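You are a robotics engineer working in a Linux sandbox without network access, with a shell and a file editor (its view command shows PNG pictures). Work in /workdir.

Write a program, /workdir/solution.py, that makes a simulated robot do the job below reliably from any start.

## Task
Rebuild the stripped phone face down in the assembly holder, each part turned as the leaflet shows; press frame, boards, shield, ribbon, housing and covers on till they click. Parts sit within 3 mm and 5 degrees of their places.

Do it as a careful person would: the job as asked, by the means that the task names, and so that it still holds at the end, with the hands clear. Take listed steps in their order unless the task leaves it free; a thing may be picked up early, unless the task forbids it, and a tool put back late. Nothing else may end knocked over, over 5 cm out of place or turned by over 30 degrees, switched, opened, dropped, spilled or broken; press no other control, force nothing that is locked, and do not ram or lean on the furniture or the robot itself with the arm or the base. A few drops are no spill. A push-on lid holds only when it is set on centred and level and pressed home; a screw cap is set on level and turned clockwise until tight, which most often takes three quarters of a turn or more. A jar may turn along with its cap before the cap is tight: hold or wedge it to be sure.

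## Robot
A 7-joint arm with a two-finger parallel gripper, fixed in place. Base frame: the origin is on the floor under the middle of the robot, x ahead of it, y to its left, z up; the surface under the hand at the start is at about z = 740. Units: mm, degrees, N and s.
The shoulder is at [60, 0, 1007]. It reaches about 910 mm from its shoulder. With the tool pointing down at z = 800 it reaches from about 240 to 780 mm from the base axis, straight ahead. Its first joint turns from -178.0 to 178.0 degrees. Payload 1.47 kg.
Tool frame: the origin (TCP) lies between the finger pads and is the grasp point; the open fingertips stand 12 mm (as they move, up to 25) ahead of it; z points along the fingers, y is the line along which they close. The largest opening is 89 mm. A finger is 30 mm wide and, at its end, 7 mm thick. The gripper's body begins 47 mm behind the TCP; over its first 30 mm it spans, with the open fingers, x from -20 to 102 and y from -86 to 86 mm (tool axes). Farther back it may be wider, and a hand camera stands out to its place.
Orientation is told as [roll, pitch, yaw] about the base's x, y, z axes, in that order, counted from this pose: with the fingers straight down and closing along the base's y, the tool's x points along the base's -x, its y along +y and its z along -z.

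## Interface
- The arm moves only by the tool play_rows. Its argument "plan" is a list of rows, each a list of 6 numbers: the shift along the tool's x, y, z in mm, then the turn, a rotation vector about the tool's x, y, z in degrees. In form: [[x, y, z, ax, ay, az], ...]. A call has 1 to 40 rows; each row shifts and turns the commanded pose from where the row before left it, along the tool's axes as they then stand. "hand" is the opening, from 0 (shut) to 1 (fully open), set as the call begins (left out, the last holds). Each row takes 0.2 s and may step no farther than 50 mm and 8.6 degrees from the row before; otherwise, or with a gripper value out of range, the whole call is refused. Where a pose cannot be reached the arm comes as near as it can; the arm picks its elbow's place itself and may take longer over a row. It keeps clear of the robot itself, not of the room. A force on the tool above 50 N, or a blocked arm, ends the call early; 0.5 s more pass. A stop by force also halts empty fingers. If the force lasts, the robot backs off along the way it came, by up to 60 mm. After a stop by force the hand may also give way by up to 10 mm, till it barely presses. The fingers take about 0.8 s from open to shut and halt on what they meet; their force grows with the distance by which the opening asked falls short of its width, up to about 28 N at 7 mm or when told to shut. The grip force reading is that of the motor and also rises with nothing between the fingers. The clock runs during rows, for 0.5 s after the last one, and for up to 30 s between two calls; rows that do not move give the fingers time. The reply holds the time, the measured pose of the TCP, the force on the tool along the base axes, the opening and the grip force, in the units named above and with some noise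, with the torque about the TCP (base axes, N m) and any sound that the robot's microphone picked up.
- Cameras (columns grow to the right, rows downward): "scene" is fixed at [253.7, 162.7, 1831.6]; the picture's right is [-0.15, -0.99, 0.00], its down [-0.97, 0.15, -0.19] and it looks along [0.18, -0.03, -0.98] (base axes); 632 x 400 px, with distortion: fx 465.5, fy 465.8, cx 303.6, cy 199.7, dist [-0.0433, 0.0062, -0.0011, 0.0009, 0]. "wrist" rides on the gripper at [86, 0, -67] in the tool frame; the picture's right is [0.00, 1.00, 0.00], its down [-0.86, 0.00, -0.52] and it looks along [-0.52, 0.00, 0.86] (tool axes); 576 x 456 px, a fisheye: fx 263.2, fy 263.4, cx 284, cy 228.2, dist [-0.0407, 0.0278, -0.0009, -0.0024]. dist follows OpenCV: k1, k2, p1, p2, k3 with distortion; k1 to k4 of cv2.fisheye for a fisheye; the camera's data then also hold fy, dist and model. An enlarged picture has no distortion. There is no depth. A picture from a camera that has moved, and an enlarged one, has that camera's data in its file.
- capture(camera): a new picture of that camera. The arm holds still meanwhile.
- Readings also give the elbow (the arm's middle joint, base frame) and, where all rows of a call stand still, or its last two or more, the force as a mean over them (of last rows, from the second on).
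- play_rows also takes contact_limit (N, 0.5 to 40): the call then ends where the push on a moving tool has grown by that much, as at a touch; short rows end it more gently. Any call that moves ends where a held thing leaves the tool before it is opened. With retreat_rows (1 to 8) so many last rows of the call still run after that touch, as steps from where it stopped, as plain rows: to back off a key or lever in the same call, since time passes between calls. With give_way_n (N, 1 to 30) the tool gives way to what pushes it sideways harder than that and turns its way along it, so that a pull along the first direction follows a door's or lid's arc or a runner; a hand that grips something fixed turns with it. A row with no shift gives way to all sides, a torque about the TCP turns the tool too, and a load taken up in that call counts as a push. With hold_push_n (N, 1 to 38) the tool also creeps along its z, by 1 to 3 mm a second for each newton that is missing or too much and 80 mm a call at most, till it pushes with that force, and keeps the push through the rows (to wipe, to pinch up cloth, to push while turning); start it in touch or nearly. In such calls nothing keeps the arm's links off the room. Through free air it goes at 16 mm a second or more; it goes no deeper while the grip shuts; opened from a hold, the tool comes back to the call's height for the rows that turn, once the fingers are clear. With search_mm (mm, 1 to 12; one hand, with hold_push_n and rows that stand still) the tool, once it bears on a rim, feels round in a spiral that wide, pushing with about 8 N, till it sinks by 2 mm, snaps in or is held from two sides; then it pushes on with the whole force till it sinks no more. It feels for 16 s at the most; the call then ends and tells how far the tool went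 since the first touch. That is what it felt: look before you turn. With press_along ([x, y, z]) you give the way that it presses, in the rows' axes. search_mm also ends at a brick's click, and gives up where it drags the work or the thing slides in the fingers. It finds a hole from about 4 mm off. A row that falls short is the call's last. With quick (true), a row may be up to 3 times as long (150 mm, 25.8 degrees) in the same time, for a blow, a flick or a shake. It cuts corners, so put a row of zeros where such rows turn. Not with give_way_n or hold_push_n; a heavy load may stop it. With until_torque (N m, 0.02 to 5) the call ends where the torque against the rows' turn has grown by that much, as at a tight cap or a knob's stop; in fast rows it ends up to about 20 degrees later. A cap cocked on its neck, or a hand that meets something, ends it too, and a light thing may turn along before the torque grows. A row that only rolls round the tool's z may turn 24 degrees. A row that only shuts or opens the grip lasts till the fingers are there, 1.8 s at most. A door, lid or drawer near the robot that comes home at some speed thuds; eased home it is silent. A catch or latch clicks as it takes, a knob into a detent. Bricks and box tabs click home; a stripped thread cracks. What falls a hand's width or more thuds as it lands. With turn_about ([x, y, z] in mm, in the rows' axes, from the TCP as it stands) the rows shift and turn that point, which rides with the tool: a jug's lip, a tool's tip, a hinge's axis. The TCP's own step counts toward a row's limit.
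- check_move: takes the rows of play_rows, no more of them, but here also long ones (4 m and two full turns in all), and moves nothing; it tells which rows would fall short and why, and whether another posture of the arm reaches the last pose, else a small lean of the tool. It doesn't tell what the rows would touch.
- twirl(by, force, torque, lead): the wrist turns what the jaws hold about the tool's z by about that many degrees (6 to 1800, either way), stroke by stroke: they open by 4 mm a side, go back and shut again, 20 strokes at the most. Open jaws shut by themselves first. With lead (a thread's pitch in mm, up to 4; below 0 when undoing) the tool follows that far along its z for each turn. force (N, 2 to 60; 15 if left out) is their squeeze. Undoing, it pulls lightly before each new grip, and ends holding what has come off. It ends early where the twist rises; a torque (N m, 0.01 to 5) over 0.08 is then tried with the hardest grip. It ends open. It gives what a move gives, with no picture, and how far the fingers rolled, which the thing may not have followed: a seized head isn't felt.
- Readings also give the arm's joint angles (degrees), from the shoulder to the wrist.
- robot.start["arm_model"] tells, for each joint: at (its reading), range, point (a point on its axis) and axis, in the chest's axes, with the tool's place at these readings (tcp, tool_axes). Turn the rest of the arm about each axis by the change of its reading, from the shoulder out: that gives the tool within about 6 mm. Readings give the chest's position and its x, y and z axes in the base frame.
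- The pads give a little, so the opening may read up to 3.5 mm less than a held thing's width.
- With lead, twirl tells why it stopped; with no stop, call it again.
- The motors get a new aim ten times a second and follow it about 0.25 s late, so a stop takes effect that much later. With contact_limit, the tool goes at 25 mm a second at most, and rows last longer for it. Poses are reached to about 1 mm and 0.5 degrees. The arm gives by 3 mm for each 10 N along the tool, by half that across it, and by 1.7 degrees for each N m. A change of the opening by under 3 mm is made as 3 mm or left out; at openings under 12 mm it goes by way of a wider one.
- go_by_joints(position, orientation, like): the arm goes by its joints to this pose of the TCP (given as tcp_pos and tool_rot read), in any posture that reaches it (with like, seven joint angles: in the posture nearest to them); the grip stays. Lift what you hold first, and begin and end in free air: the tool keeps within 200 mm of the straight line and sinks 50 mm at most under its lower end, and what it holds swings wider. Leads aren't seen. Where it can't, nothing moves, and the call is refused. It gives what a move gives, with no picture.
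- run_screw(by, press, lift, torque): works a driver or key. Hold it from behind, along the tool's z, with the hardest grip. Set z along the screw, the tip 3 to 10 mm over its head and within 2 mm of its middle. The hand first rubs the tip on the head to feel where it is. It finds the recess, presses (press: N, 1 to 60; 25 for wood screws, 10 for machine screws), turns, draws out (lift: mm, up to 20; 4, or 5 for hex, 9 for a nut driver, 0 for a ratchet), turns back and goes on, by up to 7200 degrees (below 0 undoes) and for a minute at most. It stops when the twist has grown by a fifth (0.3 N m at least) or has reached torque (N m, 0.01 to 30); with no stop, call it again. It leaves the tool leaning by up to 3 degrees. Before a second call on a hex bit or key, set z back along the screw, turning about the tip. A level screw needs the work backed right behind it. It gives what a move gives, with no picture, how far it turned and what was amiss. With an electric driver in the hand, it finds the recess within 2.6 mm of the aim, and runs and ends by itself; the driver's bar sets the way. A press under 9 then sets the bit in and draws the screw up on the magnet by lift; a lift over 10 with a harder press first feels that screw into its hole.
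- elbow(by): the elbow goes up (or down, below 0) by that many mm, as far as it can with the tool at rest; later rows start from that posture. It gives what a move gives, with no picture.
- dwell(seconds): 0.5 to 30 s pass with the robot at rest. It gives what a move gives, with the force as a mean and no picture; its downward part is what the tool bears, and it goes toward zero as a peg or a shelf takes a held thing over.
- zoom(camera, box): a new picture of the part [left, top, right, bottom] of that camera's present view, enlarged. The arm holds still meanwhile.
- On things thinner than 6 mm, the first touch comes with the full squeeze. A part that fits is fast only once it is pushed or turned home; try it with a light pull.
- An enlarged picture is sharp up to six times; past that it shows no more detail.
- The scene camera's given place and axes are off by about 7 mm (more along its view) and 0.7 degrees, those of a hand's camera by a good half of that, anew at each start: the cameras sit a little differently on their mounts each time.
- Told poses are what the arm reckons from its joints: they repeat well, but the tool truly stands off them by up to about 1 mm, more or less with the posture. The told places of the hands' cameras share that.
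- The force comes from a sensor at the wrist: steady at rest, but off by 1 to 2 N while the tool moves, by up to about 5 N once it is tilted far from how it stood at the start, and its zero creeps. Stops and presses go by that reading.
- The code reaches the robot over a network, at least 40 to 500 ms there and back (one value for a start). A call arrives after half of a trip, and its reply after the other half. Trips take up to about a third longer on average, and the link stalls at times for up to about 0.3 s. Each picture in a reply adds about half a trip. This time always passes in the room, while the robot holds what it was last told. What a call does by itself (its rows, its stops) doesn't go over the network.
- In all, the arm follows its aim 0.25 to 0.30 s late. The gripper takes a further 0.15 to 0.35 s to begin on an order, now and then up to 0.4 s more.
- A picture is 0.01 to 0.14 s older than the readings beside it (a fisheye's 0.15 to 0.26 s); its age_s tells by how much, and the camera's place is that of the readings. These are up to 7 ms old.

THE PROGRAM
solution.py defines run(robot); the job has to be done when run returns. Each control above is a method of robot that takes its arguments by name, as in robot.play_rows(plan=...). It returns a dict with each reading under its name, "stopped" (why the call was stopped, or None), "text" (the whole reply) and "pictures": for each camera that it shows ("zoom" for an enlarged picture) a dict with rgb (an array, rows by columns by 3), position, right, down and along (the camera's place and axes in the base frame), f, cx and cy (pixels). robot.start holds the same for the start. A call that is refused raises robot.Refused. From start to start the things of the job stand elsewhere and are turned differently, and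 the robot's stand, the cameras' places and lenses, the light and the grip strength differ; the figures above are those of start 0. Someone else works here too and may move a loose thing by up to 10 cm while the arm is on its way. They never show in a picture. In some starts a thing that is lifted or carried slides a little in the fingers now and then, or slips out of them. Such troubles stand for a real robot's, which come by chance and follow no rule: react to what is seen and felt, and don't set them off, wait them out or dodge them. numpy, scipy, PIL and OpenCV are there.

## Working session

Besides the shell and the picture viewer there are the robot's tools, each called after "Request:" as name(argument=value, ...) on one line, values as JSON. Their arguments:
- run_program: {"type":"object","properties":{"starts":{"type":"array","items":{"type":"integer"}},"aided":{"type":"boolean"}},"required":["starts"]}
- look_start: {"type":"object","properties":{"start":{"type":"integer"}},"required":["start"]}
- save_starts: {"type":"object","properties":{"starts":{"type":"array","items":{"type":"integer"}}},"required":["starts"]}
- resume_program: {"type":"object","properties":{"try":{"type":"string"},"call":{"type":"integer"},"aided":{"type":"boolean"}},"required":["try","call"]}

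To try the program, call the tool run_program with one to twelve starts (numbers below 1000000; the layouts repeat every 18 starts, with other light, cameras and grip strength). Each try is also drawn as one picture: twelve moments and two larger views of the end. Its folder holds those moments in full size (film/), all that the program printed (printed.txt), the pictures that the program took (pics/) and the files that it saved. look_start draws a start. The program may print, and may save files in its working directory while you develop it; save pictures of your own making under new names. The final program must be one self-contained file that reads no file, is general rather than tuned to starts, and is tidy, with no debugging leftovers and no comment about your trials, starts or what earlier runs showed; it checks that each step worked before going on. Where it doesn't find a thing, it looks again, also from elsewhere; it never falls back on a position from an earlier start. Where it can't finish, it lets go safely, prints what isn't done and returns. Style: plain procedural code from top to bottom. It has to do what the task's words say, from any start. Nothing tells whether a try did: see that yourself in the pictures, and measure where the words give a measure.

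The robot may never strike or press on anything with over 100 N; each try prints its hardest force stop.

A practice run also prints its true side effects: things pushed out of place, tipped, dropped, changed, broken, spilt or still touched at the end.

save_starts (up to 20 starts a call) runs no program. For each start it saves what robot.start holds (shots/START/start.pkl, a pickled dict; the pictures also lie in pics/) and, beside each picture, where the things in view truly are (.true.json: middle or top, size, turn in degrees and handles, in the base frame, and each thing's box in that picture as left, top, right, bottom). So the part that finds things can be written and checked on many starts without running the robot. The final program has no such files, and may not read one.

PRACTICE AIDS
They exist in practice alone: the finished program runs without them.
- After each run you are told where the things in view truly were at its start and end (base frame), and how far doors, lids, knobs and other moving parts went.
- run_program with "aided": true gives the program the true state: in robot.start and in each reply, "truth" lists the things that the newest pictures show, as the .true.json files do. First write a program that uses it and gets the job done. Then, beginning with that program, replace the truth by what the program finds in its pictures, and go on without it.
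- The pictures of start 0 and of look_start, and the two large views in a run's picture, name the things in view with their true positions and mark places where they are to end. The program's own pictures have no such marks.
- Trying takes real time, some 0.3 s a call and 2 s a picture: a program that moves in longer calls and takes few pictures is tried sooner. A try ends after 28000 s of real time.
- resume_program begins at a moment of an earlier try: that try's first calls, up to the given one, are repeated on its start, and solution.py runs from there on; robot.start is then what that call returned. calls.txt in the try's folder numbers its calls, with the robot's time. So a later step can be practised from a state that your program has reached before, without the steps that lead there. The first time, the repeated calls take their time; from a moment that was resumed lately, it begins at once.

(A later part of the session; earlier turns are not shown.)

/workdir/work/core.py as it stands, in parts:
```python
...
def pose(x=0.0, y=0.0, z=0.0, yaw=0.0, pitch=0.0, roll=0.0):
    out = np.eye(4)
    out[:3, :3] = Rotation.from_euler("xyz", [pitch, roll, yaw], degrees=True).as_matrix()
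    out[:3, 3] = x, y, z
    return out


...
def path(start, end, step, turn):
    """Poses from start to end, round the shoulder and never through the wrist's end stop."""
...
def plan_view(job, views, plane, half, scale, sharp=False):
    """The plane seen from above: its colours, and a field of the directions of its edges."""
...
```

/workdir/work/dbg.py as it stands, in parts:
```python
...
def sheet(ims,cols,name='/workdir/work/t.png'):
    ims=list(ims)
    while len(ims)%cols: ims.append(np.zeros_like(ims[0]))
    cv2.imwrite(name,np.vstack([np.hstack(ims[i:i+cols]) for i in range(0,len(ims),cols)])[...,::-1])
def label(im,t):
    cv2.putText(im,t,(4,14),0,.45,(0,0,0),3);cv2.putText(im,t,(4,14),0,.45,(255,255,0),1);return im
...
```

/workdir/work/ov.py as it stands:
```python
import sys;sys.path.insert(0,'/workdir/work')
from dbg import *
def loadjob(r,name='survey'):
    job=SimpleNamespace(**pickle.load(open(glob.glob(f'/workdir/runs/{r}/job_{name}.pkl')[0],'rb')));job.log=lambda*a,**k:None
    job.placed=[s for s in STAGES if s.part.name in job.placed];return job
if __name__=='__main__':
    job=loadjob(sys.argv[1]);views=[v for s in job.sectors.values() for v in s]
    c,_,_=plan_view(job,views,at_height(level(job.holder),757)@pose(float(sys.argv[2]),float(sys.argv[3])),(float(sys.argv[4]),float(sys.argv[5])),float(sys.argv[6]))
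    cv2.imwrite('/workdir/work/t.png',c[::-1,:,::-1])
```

```bash
cd /workdir; N=16 python3 work/sm.py 035
```

```text
== 035_start36 15 parts  631  1213 
 243   500 SHORT 0.58 5.42
 295   590 placed vibration motor 1 (-0.46 -0.02 0.80 | 0.04 | -1.8 20.4) 0 TRUE tilt 23 z [761.0, 769.0] yaw 0.2
 295   590 coax [ 0.32 -4.08]
 297   596 touched -1.31
 303   609 placed vibration motor 2 (0.22 0.05 0.32 | -0.09 | -0.1 0.1) 0 TRUE tilt 0 z [761.0, 766.0] yaw 0.0
 363   720 SLID battery (0.03 -0.11 -4.07 | -0.11 | 3.6 0.4)
 509  1008 TEXT ['stopped in row 9: the held thing left the tool; the commanded pose is now the measured one']
 510  1012 LOST back plate (548.19 -155.10 807.63 | -89.80 | 0.0 -0.1) 54.00
 516  1025 guesses back plate [(0.85, 544.0, -207.0, -91), (0.52, 513.0, -205.0, -88), (0.34, 456.0, -53.0, -71)]
 548  1068 guesses back plate [(0.9, 544.0, -206.0, -91), (0.53, 512.0, -206.0, -89), (0.44, 237.0, 507.0, -179), (0.37, 386.0, 426.0, 
 582  1126 guesses back plate [(0.85, 545.0, -208.0, -91), (0.53, 512.0, -207.0, -88), (0.42, 384.0, -103.0, 108), (0.41, 653.0, -405.0
 599  1167 TEXT ['out of reach, approached as far as the arm can: row 2 (row 2: the arm is stretched; short by 20.0 mm and 3.0 degrees)
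 604  1169 TEXT ['out of reach, approached as far as the arm can: row 1 (row 1: the arm is stretched; short by 19.0 mm and 3.0 degrees)
 609  1170 TEXT ['out of reach, approached as far as the arm can: row 1 (row 1: the arm is stretched; short by 18.0 mm and 3.0 degrees)
 612  1172 TEXT ['out of reach, approached as far as the arm can: row 1 (row 1: the arm is stretched; short by 16.0 mm and 2.0 degrees)
 615  1173 guesses back plate [(0.79, 539.0, -202.0, -86), (0.53, 505.0, -203.0, -86), (0.32, 525.0, -310.0, -90), (0.29, 525.0, -273.0
== 035_start38 17 parts  521  1115 
 117   271 placed large board 1 (-0.51 0.38 2.55 | -0.01 | 0.2 0.2) -1 TRUE tilt 0 z [765.0, 767.0] yaw -0.2
 253   547 placed selfie camera 1 (-0.06 -0.19 0.60 | 1.04 | -9.7 -0.8) 0 TRUE tilt 19 z [761.0, 769.0] yaw -0.0
== 035_start39 17 parts  566  1217 
  39    95 stray selfie camera (199.06 562.39 758.56 | -5.54 | -0.0 0.0) (-282.75 -9.11 9.89 | 39.56 | -0.1 0.0) True
  47   119 aside selfie camera (308.74 272.54 745.00 | -45.11 | 0.0 0.0) (309.55 272.53 744.32 | -44.89 | -0.2 -0.0)
  53   132 stray selfie camera (309.57 272.36 744.30 | -44.95 | -0.1 -0.0) (0.72 -135.54 -4.21 | 0.15 | -0.1 -0.0) False
 434   926 SLID ribbon (0.03 -0.15 0.91 | -0.05 | -1.6 -0.4)
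== 035_start42 17 parts  548  1129 
 116   261 placed large board 1 (-0.46 0.01 2.32 | -1.19 | 0.1 0.1) -1 TRUE tilt 0 z [765.0, 767.0] yaw -1.0
 166   368 SLID gold camera (-0.02 0.02 -1.40 | -0.04 | 0.4 0.1)
 239   509 SHORT 0.83 5.97
 351   714 placed headphone jack 1 (-0.39 0.47 0.20 | 0.41 | -0.3 -3.2) 0 TRUE tilt 0 z [761.0, 767.0] yaw 0.3
== 035_start43 17 parts  539  1125 
  34    87 stray selfie camera (457.28 270.36 760.79 | -95.47 | 0.0 0.0) (-244.58 -38.88 9.84 | -5.42 | 0.0 -0.0) True
  42   108 aside selfie camera (567.86 -70.30 745.00 | -90.05 | 0.0 0.0) (568.04 -70.32 746.41 | -89.85 | -0.3 0.0)
  48   121 stray selfie camera (567.70 -70.19 746.06 | -90.03 | 0.1 -0.1) (95.89 71.84 -4.41 | 0.02 | 0.1 -0.2) False
 225   491 SLID ear speaker (-0.00 0.03 -1.80 | 0.02 | 0.3 0.2)
 244   530 SHORT 0.85 6.17
 267   568 placed selfie camera 1 (0.02 0.51 0.32 | 1.46 | -0.3 -5.1) 0 TRUE tilt 0 z [761.0, 766.0] yaw 0.1
 288   608 placed vibration motor 1 (-0.90 0.56 1.53 | -0.31 | -0.1 -0.1) 0 TRUE tilt 21 z [761.0, 769.0] yaw 0.1
 288   608 coax [-0.88 -1.4 ]
 290   614 touched -1.99
 296   626 placed vibration motor 2 (0.16 -0.92 0.33 | -0.05 | -0.0 -0.0) 0 TRUE tilt 0 z [761.0, 766.0] yaw -0.2
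 348   724 placed headphone jack 1 (-0.02 -0.09 0.10 | -1.01 | -2.6 -0.8) 0 TRUE tilt 0 z [761.0, 767.0] yaw -0.2
== 035_start44 17 parts  580  1211 
  34    87 stray selfie camera (521.40 288.60 760.51 | -115.58 | -0.0 0.1) (-263.60 74.11 10.09 | -25.63 | -0.2 -0.0) True
  36    95 SHORT 1.17 5.41
  47   116 aside selfie camera (499.48 120.97 745.00 | -89.95 | 0.0 0.0) (499.42 120.79 745.70 | -89.74 | 0.3 -0.1)
  53   129 stray selfie camera (499.34 120.74 745.37 | -89.64 | 0.0 0.1) (-95.77 51.84 -5.10 | 0.31 | -0.2 0.1) False
 259   555 SHORT 1.17 5.07
 336   694 placed loudspeaker 1 (-1.19 0.31 1.05 | -0.15 | -0.3 7.5) 0 TRUE tilt 8 z [761.0, 769.0] yaw 0.0
 336   694 coax [-0.26 -3.94]
 338   699 touched 2.05
 344   712 placed loudspeaker 2 (-1.50 0.07 0.68 | 3.06 | -0.0 0.4) 0 TRUE tilt 8 z [761.0, 769.0] yaw 0.1
 344   712 coax [-0.08 -2.13]
 346   717 touched 2.34
 352   731 placed loudspeaker 3 (-0.92 0.08 0.66 | 0.03 | -0.5 7.4) 0 TRUE tilt 8 z [761.0, 769.0] yaw 0.1
 352   731 coax [ 0.07 -3.66]
 354   736 touched 2.13
 360   749 placed loudspeaker 4 (-1.34 -0.04 0.52 | 3.41 | 0.0 0.4) 0 TRUE tilt 8 z [761.0, 769.0] yaw 0.2
 364   761 NOPICK None
== 035_start45 17 parts  631  1366 
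  47   120 guesses gold camera [(0.16, 431.0, -126.0, -131), (0.09, 451.0, -94.0, -131), (0.09, 420.0, -118.0, -123)]
  69   144 guesses gold camera [(0.79, 261.0, 541.0, -39), (0.26, -94.0, 211.0, -15), (0.25, 47.0, 360.0, 2), (0.2, 228.0, 572.0, 11)]
  73   159 stray gold camera (261.02 540.03 759.04 | -44.07 | -0.1 0.2) (-123.07 19.98 9.04 | 0.94 | -0.1 0.1) False
  85   189 SLID screen (-0.11 -0.01 0.51 | -0.21 | -0.5 0.3)
 282   609 placed ear speaker 1 (-1.25 -0.18 0.74 | 0.54 | -1.0 7.8) 0 TRUE tilt 8 z [761.0, 768.0] yaw -0.0
 282   609 coax [ 3.16 -2.41]
 284   614 touched 5.25
 290   628 placed ear speaker 2 (-1.23 -0.18 0.78 | 0.43 | -1.0 7.9) 0 TRUE tilt 8 z [761.0, 768.0] yaw 0.1
 290   628 coax [ 3.16 -2.4 ]
 292   633 touched 5.43
 298   647 placed ear speaker 3 (-1.36 -0.03 1.22 | 0.25 | -0.6 8.2) 0 TRUE tilt 8 z [761.0, 768.0] yaw -0.0
 298   647 coax [ 3.05 -2.75]
 300   652 touched 4.69
 306   666 placed ear speaker 4 (-1.71 0.11 1.49 | 0.42 | -0.4 8.5) 0 TRUE tilt 8 z [761.0, 768.0] yaw 0.2
 311   680 NOPICK None
 316   691 placed ear speaker 5 (0.68 0.19 -0.25 | -0.05 | -0.3 0.1) 0 TRUE tilt 0 z [761.0, 766.0] yaw -0.4
== 035_start46 17 parts  583  1143 
  51   116 guesses large camera [(0.37, 185.0, 393.0, -65), (0.34, 172.0, 381.0, -65), (0.14, 198.0, 436.0, -52)]
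  79   150 guesses large camera [(0.74, 289.0, 524.0, -49), (0.38, 171.0, 383.0, -49), (0.37, 185.0, 395.0, -11), (0.24, 319.0, 492.0, 
  83   165 stray large camera (287.16 524.40 758.94 | -45.93 | -0.1 0.1) (-143.70 28.85 9.66 | -0.90 | -0.0 0.3) False
 310   606 placed selfie camera 1 (0.19 -0.09 0.19 | -0.70 | -0.2 -3.7) 0 TRUE tilt 0 z [761.0, 766.0] yaw -1.9
 399   771 SLID battery (0.02 -0.12 -3.15 | -0.02 | 1.7 0.0)
== 035_start47 17 parts  530  1150 
  69   171 SLID frame (0.04 0.07 -0.61 | 0.05 | 0.0 0.6)
 256   560 placed selfie camera 1 (-0.04 0.24 0.06 | -0.20 | -5.4 -0.4) 0 TRUE tilt 0 z [761.0, 766.0] yaw 0.2
 280   608 placed vibration motor 1 (0.00 0.43 1.96 | 0.08 | 5.4 -8.4) 0 TRUE tilt 28 z [761.0, 770.0] yaw 0.0
 280   608 coax [-2.04  2.36]
 282   614 touched 0.41
 288   628 placed vibration motor 2 (-0.52 -0.06 0.04 | -0.36 | -0.0 0.1) 0 TRUE tilt 0 z [761.0, 766.0] yaw -0.1
== 035_start49 0 parts   61   120 
  36    52 TEXT ["out of reach, approached as far as the arm can: row 18 (row 18: the arm would meet the robot's body; short by 12.0 mm
  38    87 TEXT ["out of reach, approached as far as the arm can: row 6 (row 6: the arm would meet the robot's body; short by 8.0 mm an
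  48   108 TEXT ["out of reach, approached as far as the arm can: row 15 (row 15: the arm would meet the robot's body; short by 11.0 mm
  49   113 guesses gold camera [(0.28, -130.0, 197.0, -43), (0.26, -139.0, 161.0, 14), (0.17, -67.0, 183.0, 14)]
  50   113 TEXT ["out of reach, approached as far as the arm can: row 1 (row 1: the arm would meet the robot's body; short by 9.0 mm an
  52   114 TEXT ["out of reach, approached as far as the arm can: row 1 (row 1: the arm would meet the robot's body; short by 4.0 mm an
  54   115 TEXT ["out of reach, approached as far as the arm can: row 1 (row 1: the arm would meet the robot's body; short by 9.0 mm an
  56   116 TEXT ["out of reach, approached as far as the arm can: row 1 (row 1: the arm would meet the robot's body; short by 6.0 mm an
  58   118 TEXT ["out of reach, approached as far as the arm can: row 1 (row 1: the arm would meet the robot's body; short by 9.0 mm an
  60   119 TEXT ["out of reach, approached as far as the arm can: row 1 (row 1: the arm would meet the robot's body; short by 4.0 mm an
  61   120 FAIL raise_linalgerror_singular     raise LinAlgError("Singular matrix") numpy.linalg.LinAlgError: Singular matrix 
== 035_start50 17 parts  594  1173 
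  48   108 SLID screen (0.30 0.01 -1.30 | 0.90 | -2.7 -1.5)
 258   528 aside selfie camera (314.97 -127.85 745.00 | 0.02 | 0.0 0.0) (314.49 -127.95 745.31 | -0.20 | 0.1 0.1)
 271   553 SLID selfie camera (0.01 0.15 -1.13 | 0.05 | -0.4 -0.0)
 282   571 placed selfie camera 2 (0.06 -0.07 0.03 | -0.16 | -0.0 0.1) 0 TRUE tilt 0 z [761.0, 766.0] yaw -0.1
 310   620 placed vibration motor 1 (-0.39 0.06 0.90 | -0.57 | 2.2 22.7) 0 TRUE tilt 22 z [761.0, 769.0] yaw -0.1
 310   620 coax [-0.46 -4.18]
 312   625 touched 0.61
 318   638 placed vibration motor 2 (0.42 -0.01 -0.15 | 0.22 | -0.1 -0.1) 0 TRUE tilt 0 z [761.0, 766.0] yaw -0.4
 377   741 placed headphone jack 1 (-0.35 0.37 -0.08 | -0.45 | -0.1 4.2) 0 TRUE tilt 0 z [761.0, 767.0] yaw -0.4
 393   776 guesses battery [(0.65, 362.0, -213.0, -89), (0.22, 466.0, -208.0, -177), (0.17, 337.0, -318.0, 84)]
== 035_start51 17 parts  575  1301 
  39    99 stray selfie camera (589.69 356.48 756.17 | -35.48 | 0.0 -0.1) (39.19 71.34 5.96 | 9.54 | -0.1 -0.2) True
  46   122 aside selfie camera (415.31 237.68 745.00 | -45.03 | 0.0 0.0) (414.96 237.46 745.87 | -45.20 | 0.1 -0.0)
  52   138 stray selfie camera (415.45 237.52 746.26 | -45.20 | 0.1 -0.0) (0.23 -136.02 -3.79 | -0.17 | 0.0 -0.2) False
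  93   234 SLID frame (0.10 -0.03 -1.02 | -0.05 | -0.3 1.9)
 269   626 guesses selfie camera [(0.69, 375.0, 282.0, -51), (0.14, 484.0, 269.0, -40), (0.14, 473.0, 280.0, -51)]
 275   644 SHORT 0.58 6.00
 472  1066 SLID housing (0.19 -0.02 -0.71 | 0.20 | 0.9 0.0)
 509  1156 SLID back plate (-0.11 0.03 -0.59 | -0.19 | 0.7 0.4)
```

```bash
cd /workdir; awk '$1>=505 && $1<=520' runs/035_start36/log.txt | cut -c1-170; for s in 45 49 46; do grep -E "guesses (gold|large c)" runs/035_start$s/log.txt | head -2| cut -c1-170; done; awk '$1>=360 && $1<=385' runs/035_start44/log.txt | grep -vE "spot|base" | cut -c1-170; cat > work/d3.py <<'EOF'
import sys;sys.path.insert(0,'/workdir/work')
from ov import *
ims=[]
for r,x,y in (('035_start45',260,541),('035_start49',325,501),('035_start46',288,526)):
    job=loadjob(r)
    for b,views in job.sectors.items():
        c,_,seen=plan_view(job,views,pose(x,y,758.7,-45),(45,45),3.3)
        if seen.mean()>.3: ims.append(label((c*(0.4+0.6*seen[...,None])).astype(np.uint8)[::-1][:298,:298].copy(),f'{r} {b}'))
sheet(ims,4)
EOF
python3 work/d3.py
```

```text
 505  1004 settle 1 [-0.37  0.02  0.14  0.02]
 506  1006 gripped 65.90 28.20 [1.1, -0.3, 0.8]
 507  1006 held back plate 0.97 0.97 (-0.10 -0.31 -12.10 | 0.01 | -0.0 -0.1) #107
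 509  1008 TEXT ['stopped in row 9: the held thing left the tool; the commanded pose is now the measured one']
 510  1012 LOST back plate (548.19 -155.10 807.63 | -89.80 | 0.0 -0.1) 54.00
 512  1016 spot back plate 0.21 (526.65 -140.18 752.00 | -88.57 | 0.0 0.0)
 514  1021 spot back plate 0.14 (534.82 -139.67 752.00 | -93.03 | 0.0 0.0)
 514  1021 sight back plate 0.14 (529.80 -140.30 749.25 | -93.00 | 0.5 -0.4) 0.15 (529.60 -140.27 749.09 | -92.90 | 0.9 -0.7) #108
 516  1025 guesses back plate [(0.85, 544.0, -207.0, -91), (0.52, 513.0, -205.0, -88), (0.34, 456.0, -53.0, -71)]
 518  1029 spot back plate 0.56 (548.90 -200.33 746.00 | -87.64 | 0.0 0.0)
 520  1034 spot back plate 0.52 (541.63 -204.61 746.00 | -90.67 | 0.0 0.0)
 520  1034 sight back plate 0.33 (549.73 -207.10 756.64 | -90.50 | -0.2 0.7) 0.34 (549.67 -207.16 756.56 | -90.45 | -0.3 1.4) #109
  35    58 guesses large camera [(0.71, 228.0, 571.0, 48), (0.34, 120.0, 425.0, -29), (0.32, 130.0, 439.0, -29), (0.18, 20.0, 695.0, 28)]
  35    58 guesses gold camera [(0.22, 334.0, -51.0, -123), (0.22, 117.0, 337.0, -59), (0.22, -74.0, 370.0, -2), (0.18, 132.0, 438.0, -1)]
  35    52 guesses large camera [(0.39, 185.0, 383.0, -29), (0.39, 197.0, 397.0, 35), (0.19, 54.0, 622.0, 48), (0.18, 198.0, 372.0, -23)]
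  35    52 guesses gold camera [(0.24, -92.0, 216.0, -10), (0.19, 73.0, 329.0, -10), (0.18, 208.0, 242.0, -26), (0.18, 186.0, 384.0, 15)]
  35    51 guesses large camera [(0.39, 172.0, 383.0, -36), (0.39, 185.0, 396.0, -36), (0.21, 240.0, 394.0, -23), (0.2, 42.0, 635.0, -36)]
  35    51 guesses gold camera [(0.3, 318.0, 493.0, -51), (0.16, 186.0, 396.0, -1), (0.15, 173.0, 384.0, -1), (0.13, 172.0, 618.0, 31)]
 360   749 sight loudspeaker 0.82 (385.50 46.99 767.15 | -86.75 | 0.0 0.3) 0.87 (385.60 46.88 767.36 | -88.97 | -1.1 4.7) #75
 360   749 placed loudspeaker 4 (-1.34 -0.04 0.52 | 3.41 | 0.0 0.4) 0 TRUE tilt 8 z [761.0, 769.0] yaw 0.2
 360   749 grip (0.00 8.00 -2.39 | 0.00 | 0.0 0.0) True 9.41
 362   756 settle 0 [-0.22 -0.43 -0.17  0.25]
 363   759 gripped 0.00 22.30 [0.0, 0.4, 2.3]
 364   761 NOPICK None
 369   772 sight loudspeaker 0.94 (385.59 44.44 766.44 | -88.83 | -0.1 -0.1) 0.94 (385.59 44.44 766.45 | -88.63 | -0.3 -0.4) #77
 369   772 placed loudspeaker 5 (0.36 -0.48 -0.23 | 0.79 | -0.1 0.1) 0 TRUE tilt 0 z [761.0, 766.0] yaw 0.6
 369   772 SNAP loudspeaker
 373   780 sight headphone jack 1.00 (375.29 127.83 758.63 | -63.38 | 0.0 -0.1) 1.00 (375.29 127.83 758.62 | -63.25 | -0.1 -0.4) #79
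 373   780 grip (0.00 7.00 -6.50 | 0.00 | 0.0 0.0) True 7.97
 377   790 settle 2 [-0.06  0.31  0.1  -0.18]
 378   792 gripped 7.30 28.20 [-0.2, 0.6, 0.1]
 379   792 held headphone jack 1.00 1.00 (-0.36 -7.16 -18.45 | 0.13 | -0.6 -0.2) #80
 382   797 held headphone jack 0.98 0.98 (-0.37 -7.15 -18.44 | 0.19 | -0.6 -0.2) #81
```

View /workdir/work/t.png

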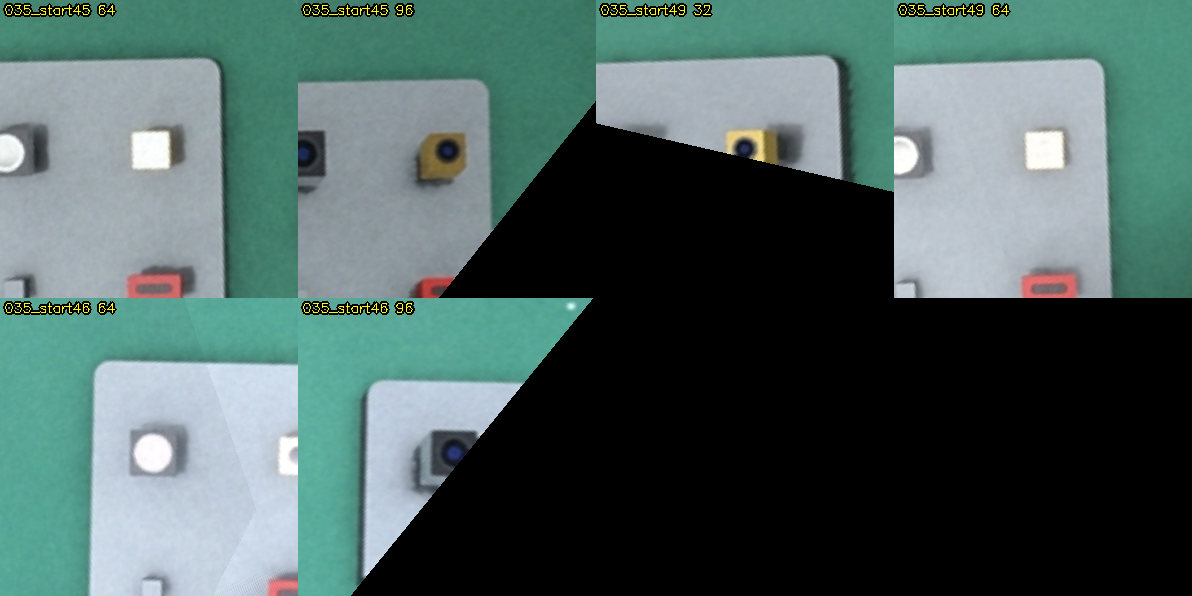

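```bash
cd /workdir; wc -l src/*.py work/t_*.py; cat src/a_head.py src/a_math.py src/b_parts.py src/c_geo.py
```

```text
     28 src/a_head.py
     80 src/a_math.py
    102 src/b_parts.py
    145 src/c_geo.py
    250 src/d_vision.py
    172 src/e_survey.py
    624 src/f_handle.py
     10 src/g_run.py
     17 work/t_dead.py
     33 work/t_deep.py
      9 work/t_first.py
      8 work/t_go.py
     43 work/t_log.py
     36 work/t_pinch.py
     31 work/t_pop.py
     24 work/t_reach.py
      9 work/t_state.py
      7 work/t_stray.py
     18 work/t_survey.py
   1646 total
"""Rebuilds the stripped phone in the assembly holder, part by part, as the leaflet shows.

Poses are 4 x 4 matrices in the base frame (mm, degrees). A part's frame lies in the middle of its
top face, with y toward the phone's top end. The hand's frame lies at the TCP, with x along the
line on which the fingers close, y toward the wrist camera and z up.
"""
from types import SimpleNamespace

import cv2
import numpy as np
from scipy.spatial.transform import Rotation

TABLE = 740.0
SHOULDER = np.array([60.0, 0.0])
TOOL_DOWN = np.diag([-1.0, 1.0, -1.0])
HAND_TO_TOOL = np.array([[0, 1, 0, 0], [1, 0, 0, 0], [0, 0, -1, 0], [0, 0, 0, 1.0]])
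FULL_OPENING = 89.0
# How far the fingertips stand ahead of the TCP at each opening.
LEAD = np.array([(0, 24.6), (5.6, 25.0), (11.9, 25.4), (19.9, 25.55), (30.4, 25.1), (45.5, 23.8),
                 (60.9, 21.5), (72.8, 18.5), (89.2, 12.6)])
KNUCKLE_HEIGHT = 8.5
PAD_HEIGHT = 8.0
REST_HEIGHT = 5.4
PEDESTAL_HEIGHT = 13.0


class Trouble(Exception):
    """A step can't be finished."""


# ---------------------------------------------------------------- geometry

def pose(x=0.0, y=0.0, z=0.0, yaw=0.0, pitch=0.0, roll=0.0):
    out = np.eye(4)
    out[:3, :3] = Rotation.from_euler("xyz", [pitch, roll, yaw], degrees=True).as_matrix()
    out[:3, 3] = x, y, z
    return out


def nudge(six):
    """The pose of a small shift (mm) and turn (rotation vector, radians)."""
    out = np.eye(4)
    out[:3, :3] = Rotation.from_rotvec(six[3:]).as_matrix()
    out[:3, 3] = six[:3]
    return out


def turn_of(frame):
    return Rotation.from_matrix(frame[:3, :3]).as_rotvec()


def inverse(frame):
    return np.linalg.inv(frame)


def apply(frame, points):
    return np.asarray(points, float) @ frame[:3, :3].T + frame[:3, 3]


def wrap(angle, period=360.0):
    return (angle + period / 2) % period - period / 2


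def yaw_of(frame):
    return np.degrees(np.arctan2(frame[1, 0], frame[0, 0]))


def tilt_of(frame):
    return np.degrees(np.arccos(min(1.0, frame[2, 2])))


def level(frame):
    return pose(*frame[:3, 3], yaw_of(frame))


def at_height(frame, z):
    out = frame.copy()
    out[2, 3] = z
    return out


def raised(frame, by):
    return at_height(frame, frame[2, 3] + by)


def apart(a, b):
    """The level distance between two poses."""
    return float(np.linalg.norm(a[:2, 3] - b[:2, 3]))


def corners(xs, ys, zs):
    return np.array([(x, y, z) for x in xs for y in ys for z in zs], float)


def polar(frame):
    """Bearing and distance from the shoulder, and the hand's twist from camera outward."""
    dx, dy = frame[:2, 3] - SHOULDER
    bearing = np.degrees(np.arctan2(dy, dx))
    return bearing, np.hypot(dx, dy), wrap(yaw_of(frame) + 90 - bearing)


def from_polar(bearing, radius, twist, z):
    x, y = SHOULDER + radius * np.array([np.cos(np.radians(bearing)), np.sin(np.radians(bearing))])
    return pose(x, y, z, bearing + twist - 90)


def lead(opening):
    return float(np.interp(opening, LEAD[:, 0], LEAD[:, 1]))


# ---------------------------------------------------------------- the parts

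BLACK, DARK, GREY, SILVER = (28, 29, 31), (58, 60, 64), (102, 106, 112), (200, 203, 204)
GOLD, ORANGE, TEAL, BLUE = (210, 170, 85), (225, 130, 45), (50, 150, 178), (38, 58, 140)


def box(colour, x, y, width, length, radius=0.0, z=0.0, wall=0.0):
    """A rounded outline at height z, with a wall down from it outside (> 0) or inside (< 0)."""
    return SimpleNamespace(colour=colour, middle=np.array([x, y], float), radius=radius, z=z, wall=wall,
                           half=np.array([width, length]) / 2)


def disc(colour, x, y, diameter, z=0.0):
    return box(colour, x, y, diameter, diameter, diameter / 2, z)


def lens(y, ring, glass, pupil):
    return [disc(GREY, 0, y, ring, 0.1), disc(BLACK, 0, y, glass, 0.15), disc(BLUE, 0, y, pupil, 0.2)]


def part(name, colour, size, radius, period, marks, studs=()):
    """A part's looks from above, which repeat each time it turns by period degrees, and its pins."""
    body = box(colour, 0, 0, size[0], size[1], radius, 0.0, size[2])
    return SimpleNamespace(name=name, size=np.array(size, float), outlines=[body] + marks, period=period,
                           studs=list(studs))


HOLDER = part("assembly holder", DARK, (110, 184, 10), 6, 360, [
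    box((230, 190, 40), 0, 85.4, 92, 9, 0, 0.1), box((90, 108, 126), 0, 0, 52, 130, 4, PAD_HEIGHT)], [
    box(DARK, 65.5, 0, 22, 23), box(DARK, -65.5, 0, 22, 23)] + [
    disc(GREY, x * side, y * end, 8, 22.5) for x, y in ((36.3, 27), (14, 74.3)) for side in (-1, 1) for end in (-1, 1)])
SCREEN = part("screen", DARK, (66, 142, 1.6), 8, 360, [
    box(GOLD, 0, -3, 60, 126, 3, 0.2), box(DARK, 0, -56, 30, 24, 1, 0.2), box(GOLD, 0, -56, 14, 6, 0, 0.3),
    disc(BLUE, -2, 64, 6, 0.2)])
POCKETS = [(-22, 59, 14.8, 14.8), (-22, 41, 11.8, 11.8), (-2, 62, 8.8, 8.8), (18, 62, 16.8, 8.8),
           (-20.5, -61.5, 17.8, 11.8), (-6, -60.5, 7.8, 14.8)]
FRAME = part("frame", DARK, (66, 142, 4.3), 8, 360, [
    box(SILVER, 0, 0, 63, 139, 6.5, 0, -1), box(SILVER, 0, -9, 56.8, 66.8, 0.5, -1, -2),
    box(SILVER, 9, 40.5, 42.7, 27.7, 1.2, -1), box(SILVER, 15, -57.5, 30.7, 21.7, 1.2, -1),
    disc(DARK, -24, -49.2, 9.75, -1)] + [box(DARK, *pocket, 0.5, -1) for pocket in POCKETS], [
    disc(GOLD, x, y, 3, 1.3) for x, y in ((-8, 50), (26, 50), (4, -51), (26, -64))])
LARGE_BOARD = part("large board", TEAL, (42, 27, 1.2), 1, 360, [
    disc(GOLD, -17, 9.5, 4.6), disc(GOLD, 17, 9.5, 4.6), box(DARK, -4, -2, 14, 11, 0, 1.0, 1.0),
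    box(DARK, 11.5, 2, 7, 6, 0, 0.75), box(SILVER, 13, -9.5, 9, 4, 0, 0.55)])
SMALL_BOARD = part("small board", TEAL, (30, 21, 1.2), 1, 360, [
    disc(GOLD, -11, 6.5, 4.6), disc(GOLD, 11, -6.5, 4.6), box(SILVER, 7, 7.5, 9, 4, 0, 0.55),
    box(SILVER, -4.4, -7, 8.4, 6.8, 0, 2.7)])
GOLD_CAMERA = part("gold camera", GOLD, (11, 11, 5.6), 0.5, 90, lens(0, 7.7, 5.8, 2.6))
LARGE_CAMERA = part("large camera", DARK, (14, 14, 5.8), 0.5, 90, lens(0, 11.2, 8.56, 3.75))
EAR_SPEAKER = part("ear speaker", (170, 50, 47), (16, 8, 4.6), 0.5, 180, [box(DARK, 0, 0, 11, 3, 1.5, 0.2)])
SELFIE_CAMERA = part("selfie camera", BLUE, (8, 8, 5), 0.5, 90, [box(GOLD, 0, 0, 4.5, 4.5, 0, 0.2)])
JACK = part("headphone jack", (205, 175, 40), (7, 14, 5.3), 0.5, 180, [
    box((130, 95, 30), x, y, 1.65, 1.65, 0, 0.1) for x in (-2.42, 2.42) for y in (-4, 0, 4)])
LOUDSPEAKER = part("loudspeaker", DARK, (17, 11, 5), 0.5, 180, [
    box(SILVER, 0, 0, 13.1, 7.6, 2.2, 0.2), box(DARK, 0, 0, 9, 4, 1.7, 0.2)])
MOTOR = part("vibration motor", SILVER, (9, 9, 4.4), 4.5, 1, [disc((60, 165, 90), 0, 0, 6, 0.2)])
BATTERY = part("battery", SILVER, (56, 66, 4.9), 1.5, 360, [
    box(DARK, 0, 28, 55, 9, 1, 0.1), box(ORANGE, -16, 29.2, 12, 6.5, 0, 0.2)])
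SHIELD = part("shield", SILVER, (19, 16, 2.9), 1, 180, [
    disc(DARK, x, y, 0.85) for x in (-6, 0, 6) for y in (-4.5, 4.5)])
RIBBON = part("ribbon", SILVER, (10, 87, 1.2), 1.2, 180, [box(ORANGE, 0, 0, 10, 75)])
HOUSING = part("housing", DARK, (66, 142, 1.2), 8, 360, [
    box(None, -22, 50, 15, 33, 2.5), box(None, 0, -9.5, 60, 70, 2.5), box(DARK, 12, 48, 26.8, 22.8, 2, 0.1),
    box(DARK, 12, 48, 20.3, 16.3, 1, 0.1), box(GREY, 0, -58, 40, 9, 2, 0.1)])
BACK_PLATE = part("back plate", (97, 131, 162), (66, 142, 1), 8, 360, [box(None, -22, 50, 15, 33, 2.4, 0, -1)])
LENS_COVER = part("lens cover", BLACK, (19, 37, 2.2), 4, 180, lens(9, 11.24, 8.56, 3.75) + lens(-9, 11.24, 8.56, 3.75))


def area(thing):
    return thing.size[0] * thing.size[1]


def stage(thing, on, x, y, top, press=()):
    """A part's place: by what it is aligned, and where its top lies over the holder's pad.

    press lists the spots at which it is pushed home. The fingertips reach depth below its top.
    """
    return SimpleNamespace(part=thing, on=on, seat=pose(x, y, top), press=press, depth=8.0 if on is HOLDER else 6.5)


DECK = 5.2
STAGES = [
    stage(SCREEN, HOLDER, 0, 0, 1.6),
    stage(FRAME, HOLDER, 0, 0, DECK + 1, [(0, 0)]),
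    stage(LARGE_BOARD, FRAME, 9, 40.5, DECK + 1.2, [(-2, 0)]),
    stage(SMALL_BOARD, FRAME, 15, -57.5, DECK + 1.2, [(-4.4, 3.5)]),
    stage(GOLD_CAMERA, FRAME, -22, 41, DECK + 3.8),
    stage(LARGE_CAMERA, FRAME, -22, 59, DECK + 3.8),
    stage(EAR_SPEAKER, FRAME, 18, 62, DECK + 2.9),
    stage(SELFIE_CAMERA, FRAME, -2, 62, DECK + 3.4),
    stage(MOTOR, FRAME, -24, -49.2, DECK + 2.9),
    stage(LOUDSPEAKER, FRAME, -20.5, -61.5, DECK + 3.2),
    stage(JACK, FRAME, -6, -60.5, DECK + 3.4),
    stage(BATTERY, FRAME, 0, -9, DECK + 2.9),
    stage(SHIELD, FRAME, 5, 38.5, DECK + 4.1, [(0, 0)]),
    stage(RIBBON, FRAME, 22, -9.5, DECK + 3.8, [(1.5, 0), (1.5, 36), (1.5, -36)]),
    stage(HOUSING, HOLDER, 0, 0, DECK + 6.1, [(0, 42), (0, -50)]),
    stage(BACK_PLATE, HOLDER, 0, 0, DECK + 7.4, [(0, 0)]),
    stage(LENS_COVER, BACK_PLATE, -22, 50, DECK + 9.7, [(0, 0), (22, -100), (36, 0)]),
]


# ---------------------------------------------------------------- the arm

def listen(job, reply):
    """Counts the clips that hold: each snaps as it takes, and pops where it is levered open again."""
    sounds = reply.get("heard") or ""
    job.clips += sounds.count("snap") - sounds.count("pop")
    return reply


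def note(job, reply):
    """Keeps the readings of a reply."""
    tool = np.eye(4)
    tool[:3, :3] = pose(0, 0, 0, *np.array(reply["tool_rot"])[[2, 0, 1]])[:3, :3] @ TOOL_DOWN
    tool[:3, 3] = reply["tcp_pos"] + job.bias
    job.hand = tool @ HAND_TO_TOOL
    job.opening = reply["opening"]
    job.reply = reply
    return listen(job, reply)


def path(start, end, step, turn):
    """Poses from start to end, round the shoulder and never through the wrist's end stop."""
    def numbers(frame):
        return np.r_[polar(frame), frame[2, 3], turn_of(inverse(level(frame)) @ frame)]

    a, b = numbers(start), numbers(end)
    d = b - a
    length = np.linalg.norm([np.radians(d[0]) * max(a[1], b[1]), d[1], d[3]])
    angle = abs(d[0] + d[2]) + np.degrees(np.linalg.norm(d[4:]))
    count = int(np.ceil(max(length / step, angle / turn, 1e-3)))
    pace = np.ones(count) if count < 3 else np.r_[0.3, 0.7, np.ones(count - 1), 0.7, 0.3]
    stages = [a + d * share for share in np.cumsum(pace) / pace.sum()]
    return [from_polar(*s[:4]) @ nudge(np.r_[0, 0, 0, s[4:]]) for s in stages]


def rows_for(start, poses):
    """The rows that lead through the poses, in the tenths that the arm takes, and where each ends."""
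    rows, ends = [], [start]
    for target in poses:
        step = HAND_TO_TOOL @ inverse(ends[-1]) @ target @ HAND_TO_TOOL
        shift, turn = step[:3, 3].round(1), np.degrees(turn_of(step)).round(1)
        rows.append(np.r_[shift, turn].tolist())
        ends.append(ends[-1] @ HAND_TO_TOOL @ nudge(np.r_[shift, np.radians(turn)]) @ HAND_TO_TOOL)
    return rows, ends


def stopping_point(job, ends):
    """Where along the rows the commanded pose was left by a stop."""
    points = [a @ nudge(share * np.r_[(inverse(a) @ b)[:3, 3], turn_of(inverse(a) @ b)])
              for a, b in zip(ends, ends[1:]) for share in np.linspace(0, 1, 11)]
    nearest = min(points, key=lambda point: np.linalg.norm(point[:3] - job.hand[:3]))
    return nearest if "row's line" in job.reply["stopped"] else job.hand.copy()


def move(job, *targets, step=45.0, turn=8.0, rest=1, opening=None, **options):
    """Takes the hand through the targets. Returns False where it was stopped or fell short."""
    poses, last = [], job.aim
    for target in targets:
        poses += ([last] if poses else []) + path(last, target, step, turn)
        last = target
    poses += [last] * rest
    if opening is not None:
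        options["hand"] = float(np.clip(opening / FULL_OPENING, 0, 1))
    for first in range(0, len(poses), 40):
        rows, ends = rows_for(job.aim, poses[first:first + 40])
        if note(job, job.robot.play_rows(plan=rows, **options))["stopped"]:
            job.aim = stopping_point(job, ends)
            return False
        job.aim = ends[-1]
    if np.linalg.norm(job.hand[:3, 3] - job.aim[:3, 3]) > 15:
        job.aim = job.hand.copy()
        return False
    return True


def touch(job, target, force=2.0, step=1.5):
    """Creeps toward the target till the hand meets something. Returns the height there, or None."""
    move(job, target, step=step, rest=0, contact_limit=force)
    return job.hand[2, 3] if job.reply["stopped"] else None


def take_posture(job, target):
    """Goes by the joints to the posture with the elbow up and the wrist midway in its range."""
    tool = target @ HAND_TO_TOOL
    angles = Rotation.from_matrix(tool[:3, :3] @ TOOL_DOWN).as_euler("xyz", degrees=True)
    bearing, _, twist = polar(target)
    note(job, job.robot.go_by_joints(position=(tool[:3, 3] - job.bias).tolist(), orientation=angles.tolist(),
                                     like=[float(bearing), 10, 0, 100, 0, 60, float(-twist)]))
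    job.aim = job.hand.copy()


# ---------------------------------------------------------------- pictures

def camera_of(picture):
    out = np.eye(4)
    axes = np.stack([picture["right"], picture["down"], picture["along"]], 1)
    out[:3, :3] = Rotation.from_matrix(axes).as_matrix()
    out[:3, 3] = picture["position"]
    return out


def camera_pose(job, view):
    return view.told @ job.mount


def project(job, view, points):
    local = apply(inverse(camera_pose(job, view)), points)
    return view.centre + view.f * local[..., :2] / np.maximum(local[..., 2:], 1.0)


def look(job, points):
    """An enlarged wrist picture that holds these points, or None where they are out of view."""
    fisheye = job.fisheye
    local = apply(inverse(job.hand @ job.nominal @ job.mount), points)
    off_axis = np.maximum(np.linalg.norm(local[:, :2], axis=1), 1e-6)
    angle = np.arctan2(off_axis, local[:, 2])
    bent = angle * np.polyval(np.r_[fisheye["dist"][::-1], 1], angle ** 2)
    pixels = [fisheye["cx"], fisheye["cy"]] + fisheye["f"] * local[:, :2] * (bent / off_axis)[:, None]
    limit = np.array(fisheye["rgb"].shape[1::-1]) - 1
    low, high = np.clip(pixels.min(0), 0, limit), np.clip(pixels.max(0), 0, limit)
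    if (high - low).min() < 4:
        return None
    half = np.maximum((high - low) / 2, [48, 36])
    middle = np.clip((high + low) / 2, half, limit - half)
    window = [int(round(v)) for v in np.r_[middle - half, middle + half]]
    picture = listen(job, job.robot.zoom(camera="wrist", box=window))["pictures"]["zoom"]
    view = SimpleNamespace(rgb=picture["rgb"], told=camera_of(picture), f=picture["f"],
                           centre=np.array([picture["cx"], picture["cy"]]), reading=job.hand.copy(),
                           opening=job.opening)
    view.hand = view.told @ inverse(job.nominal)
    blot_hand(job, view)
    return view


def match_readings(job, views):
    """Finds the camera's told place on the hand, and the offset of the hand's readings from it."""
    slopes = np.vstack([np.c_[view.reading[:3, :2], np.eye(3)] for view in views])
    gaps = np.concatenate([view.hand[:3, 3] - view.reading[:3, 3] for view in views])
    shift, bias = np.split(np.linalg.lstsq(slopes, gaps, rcond=None)[0], [2])
    job.nominal[:2, 3] += shift
    job.bias += bias
    job.aim[:3, 3] += bias
    job.hand[:3, 3] += bias
```

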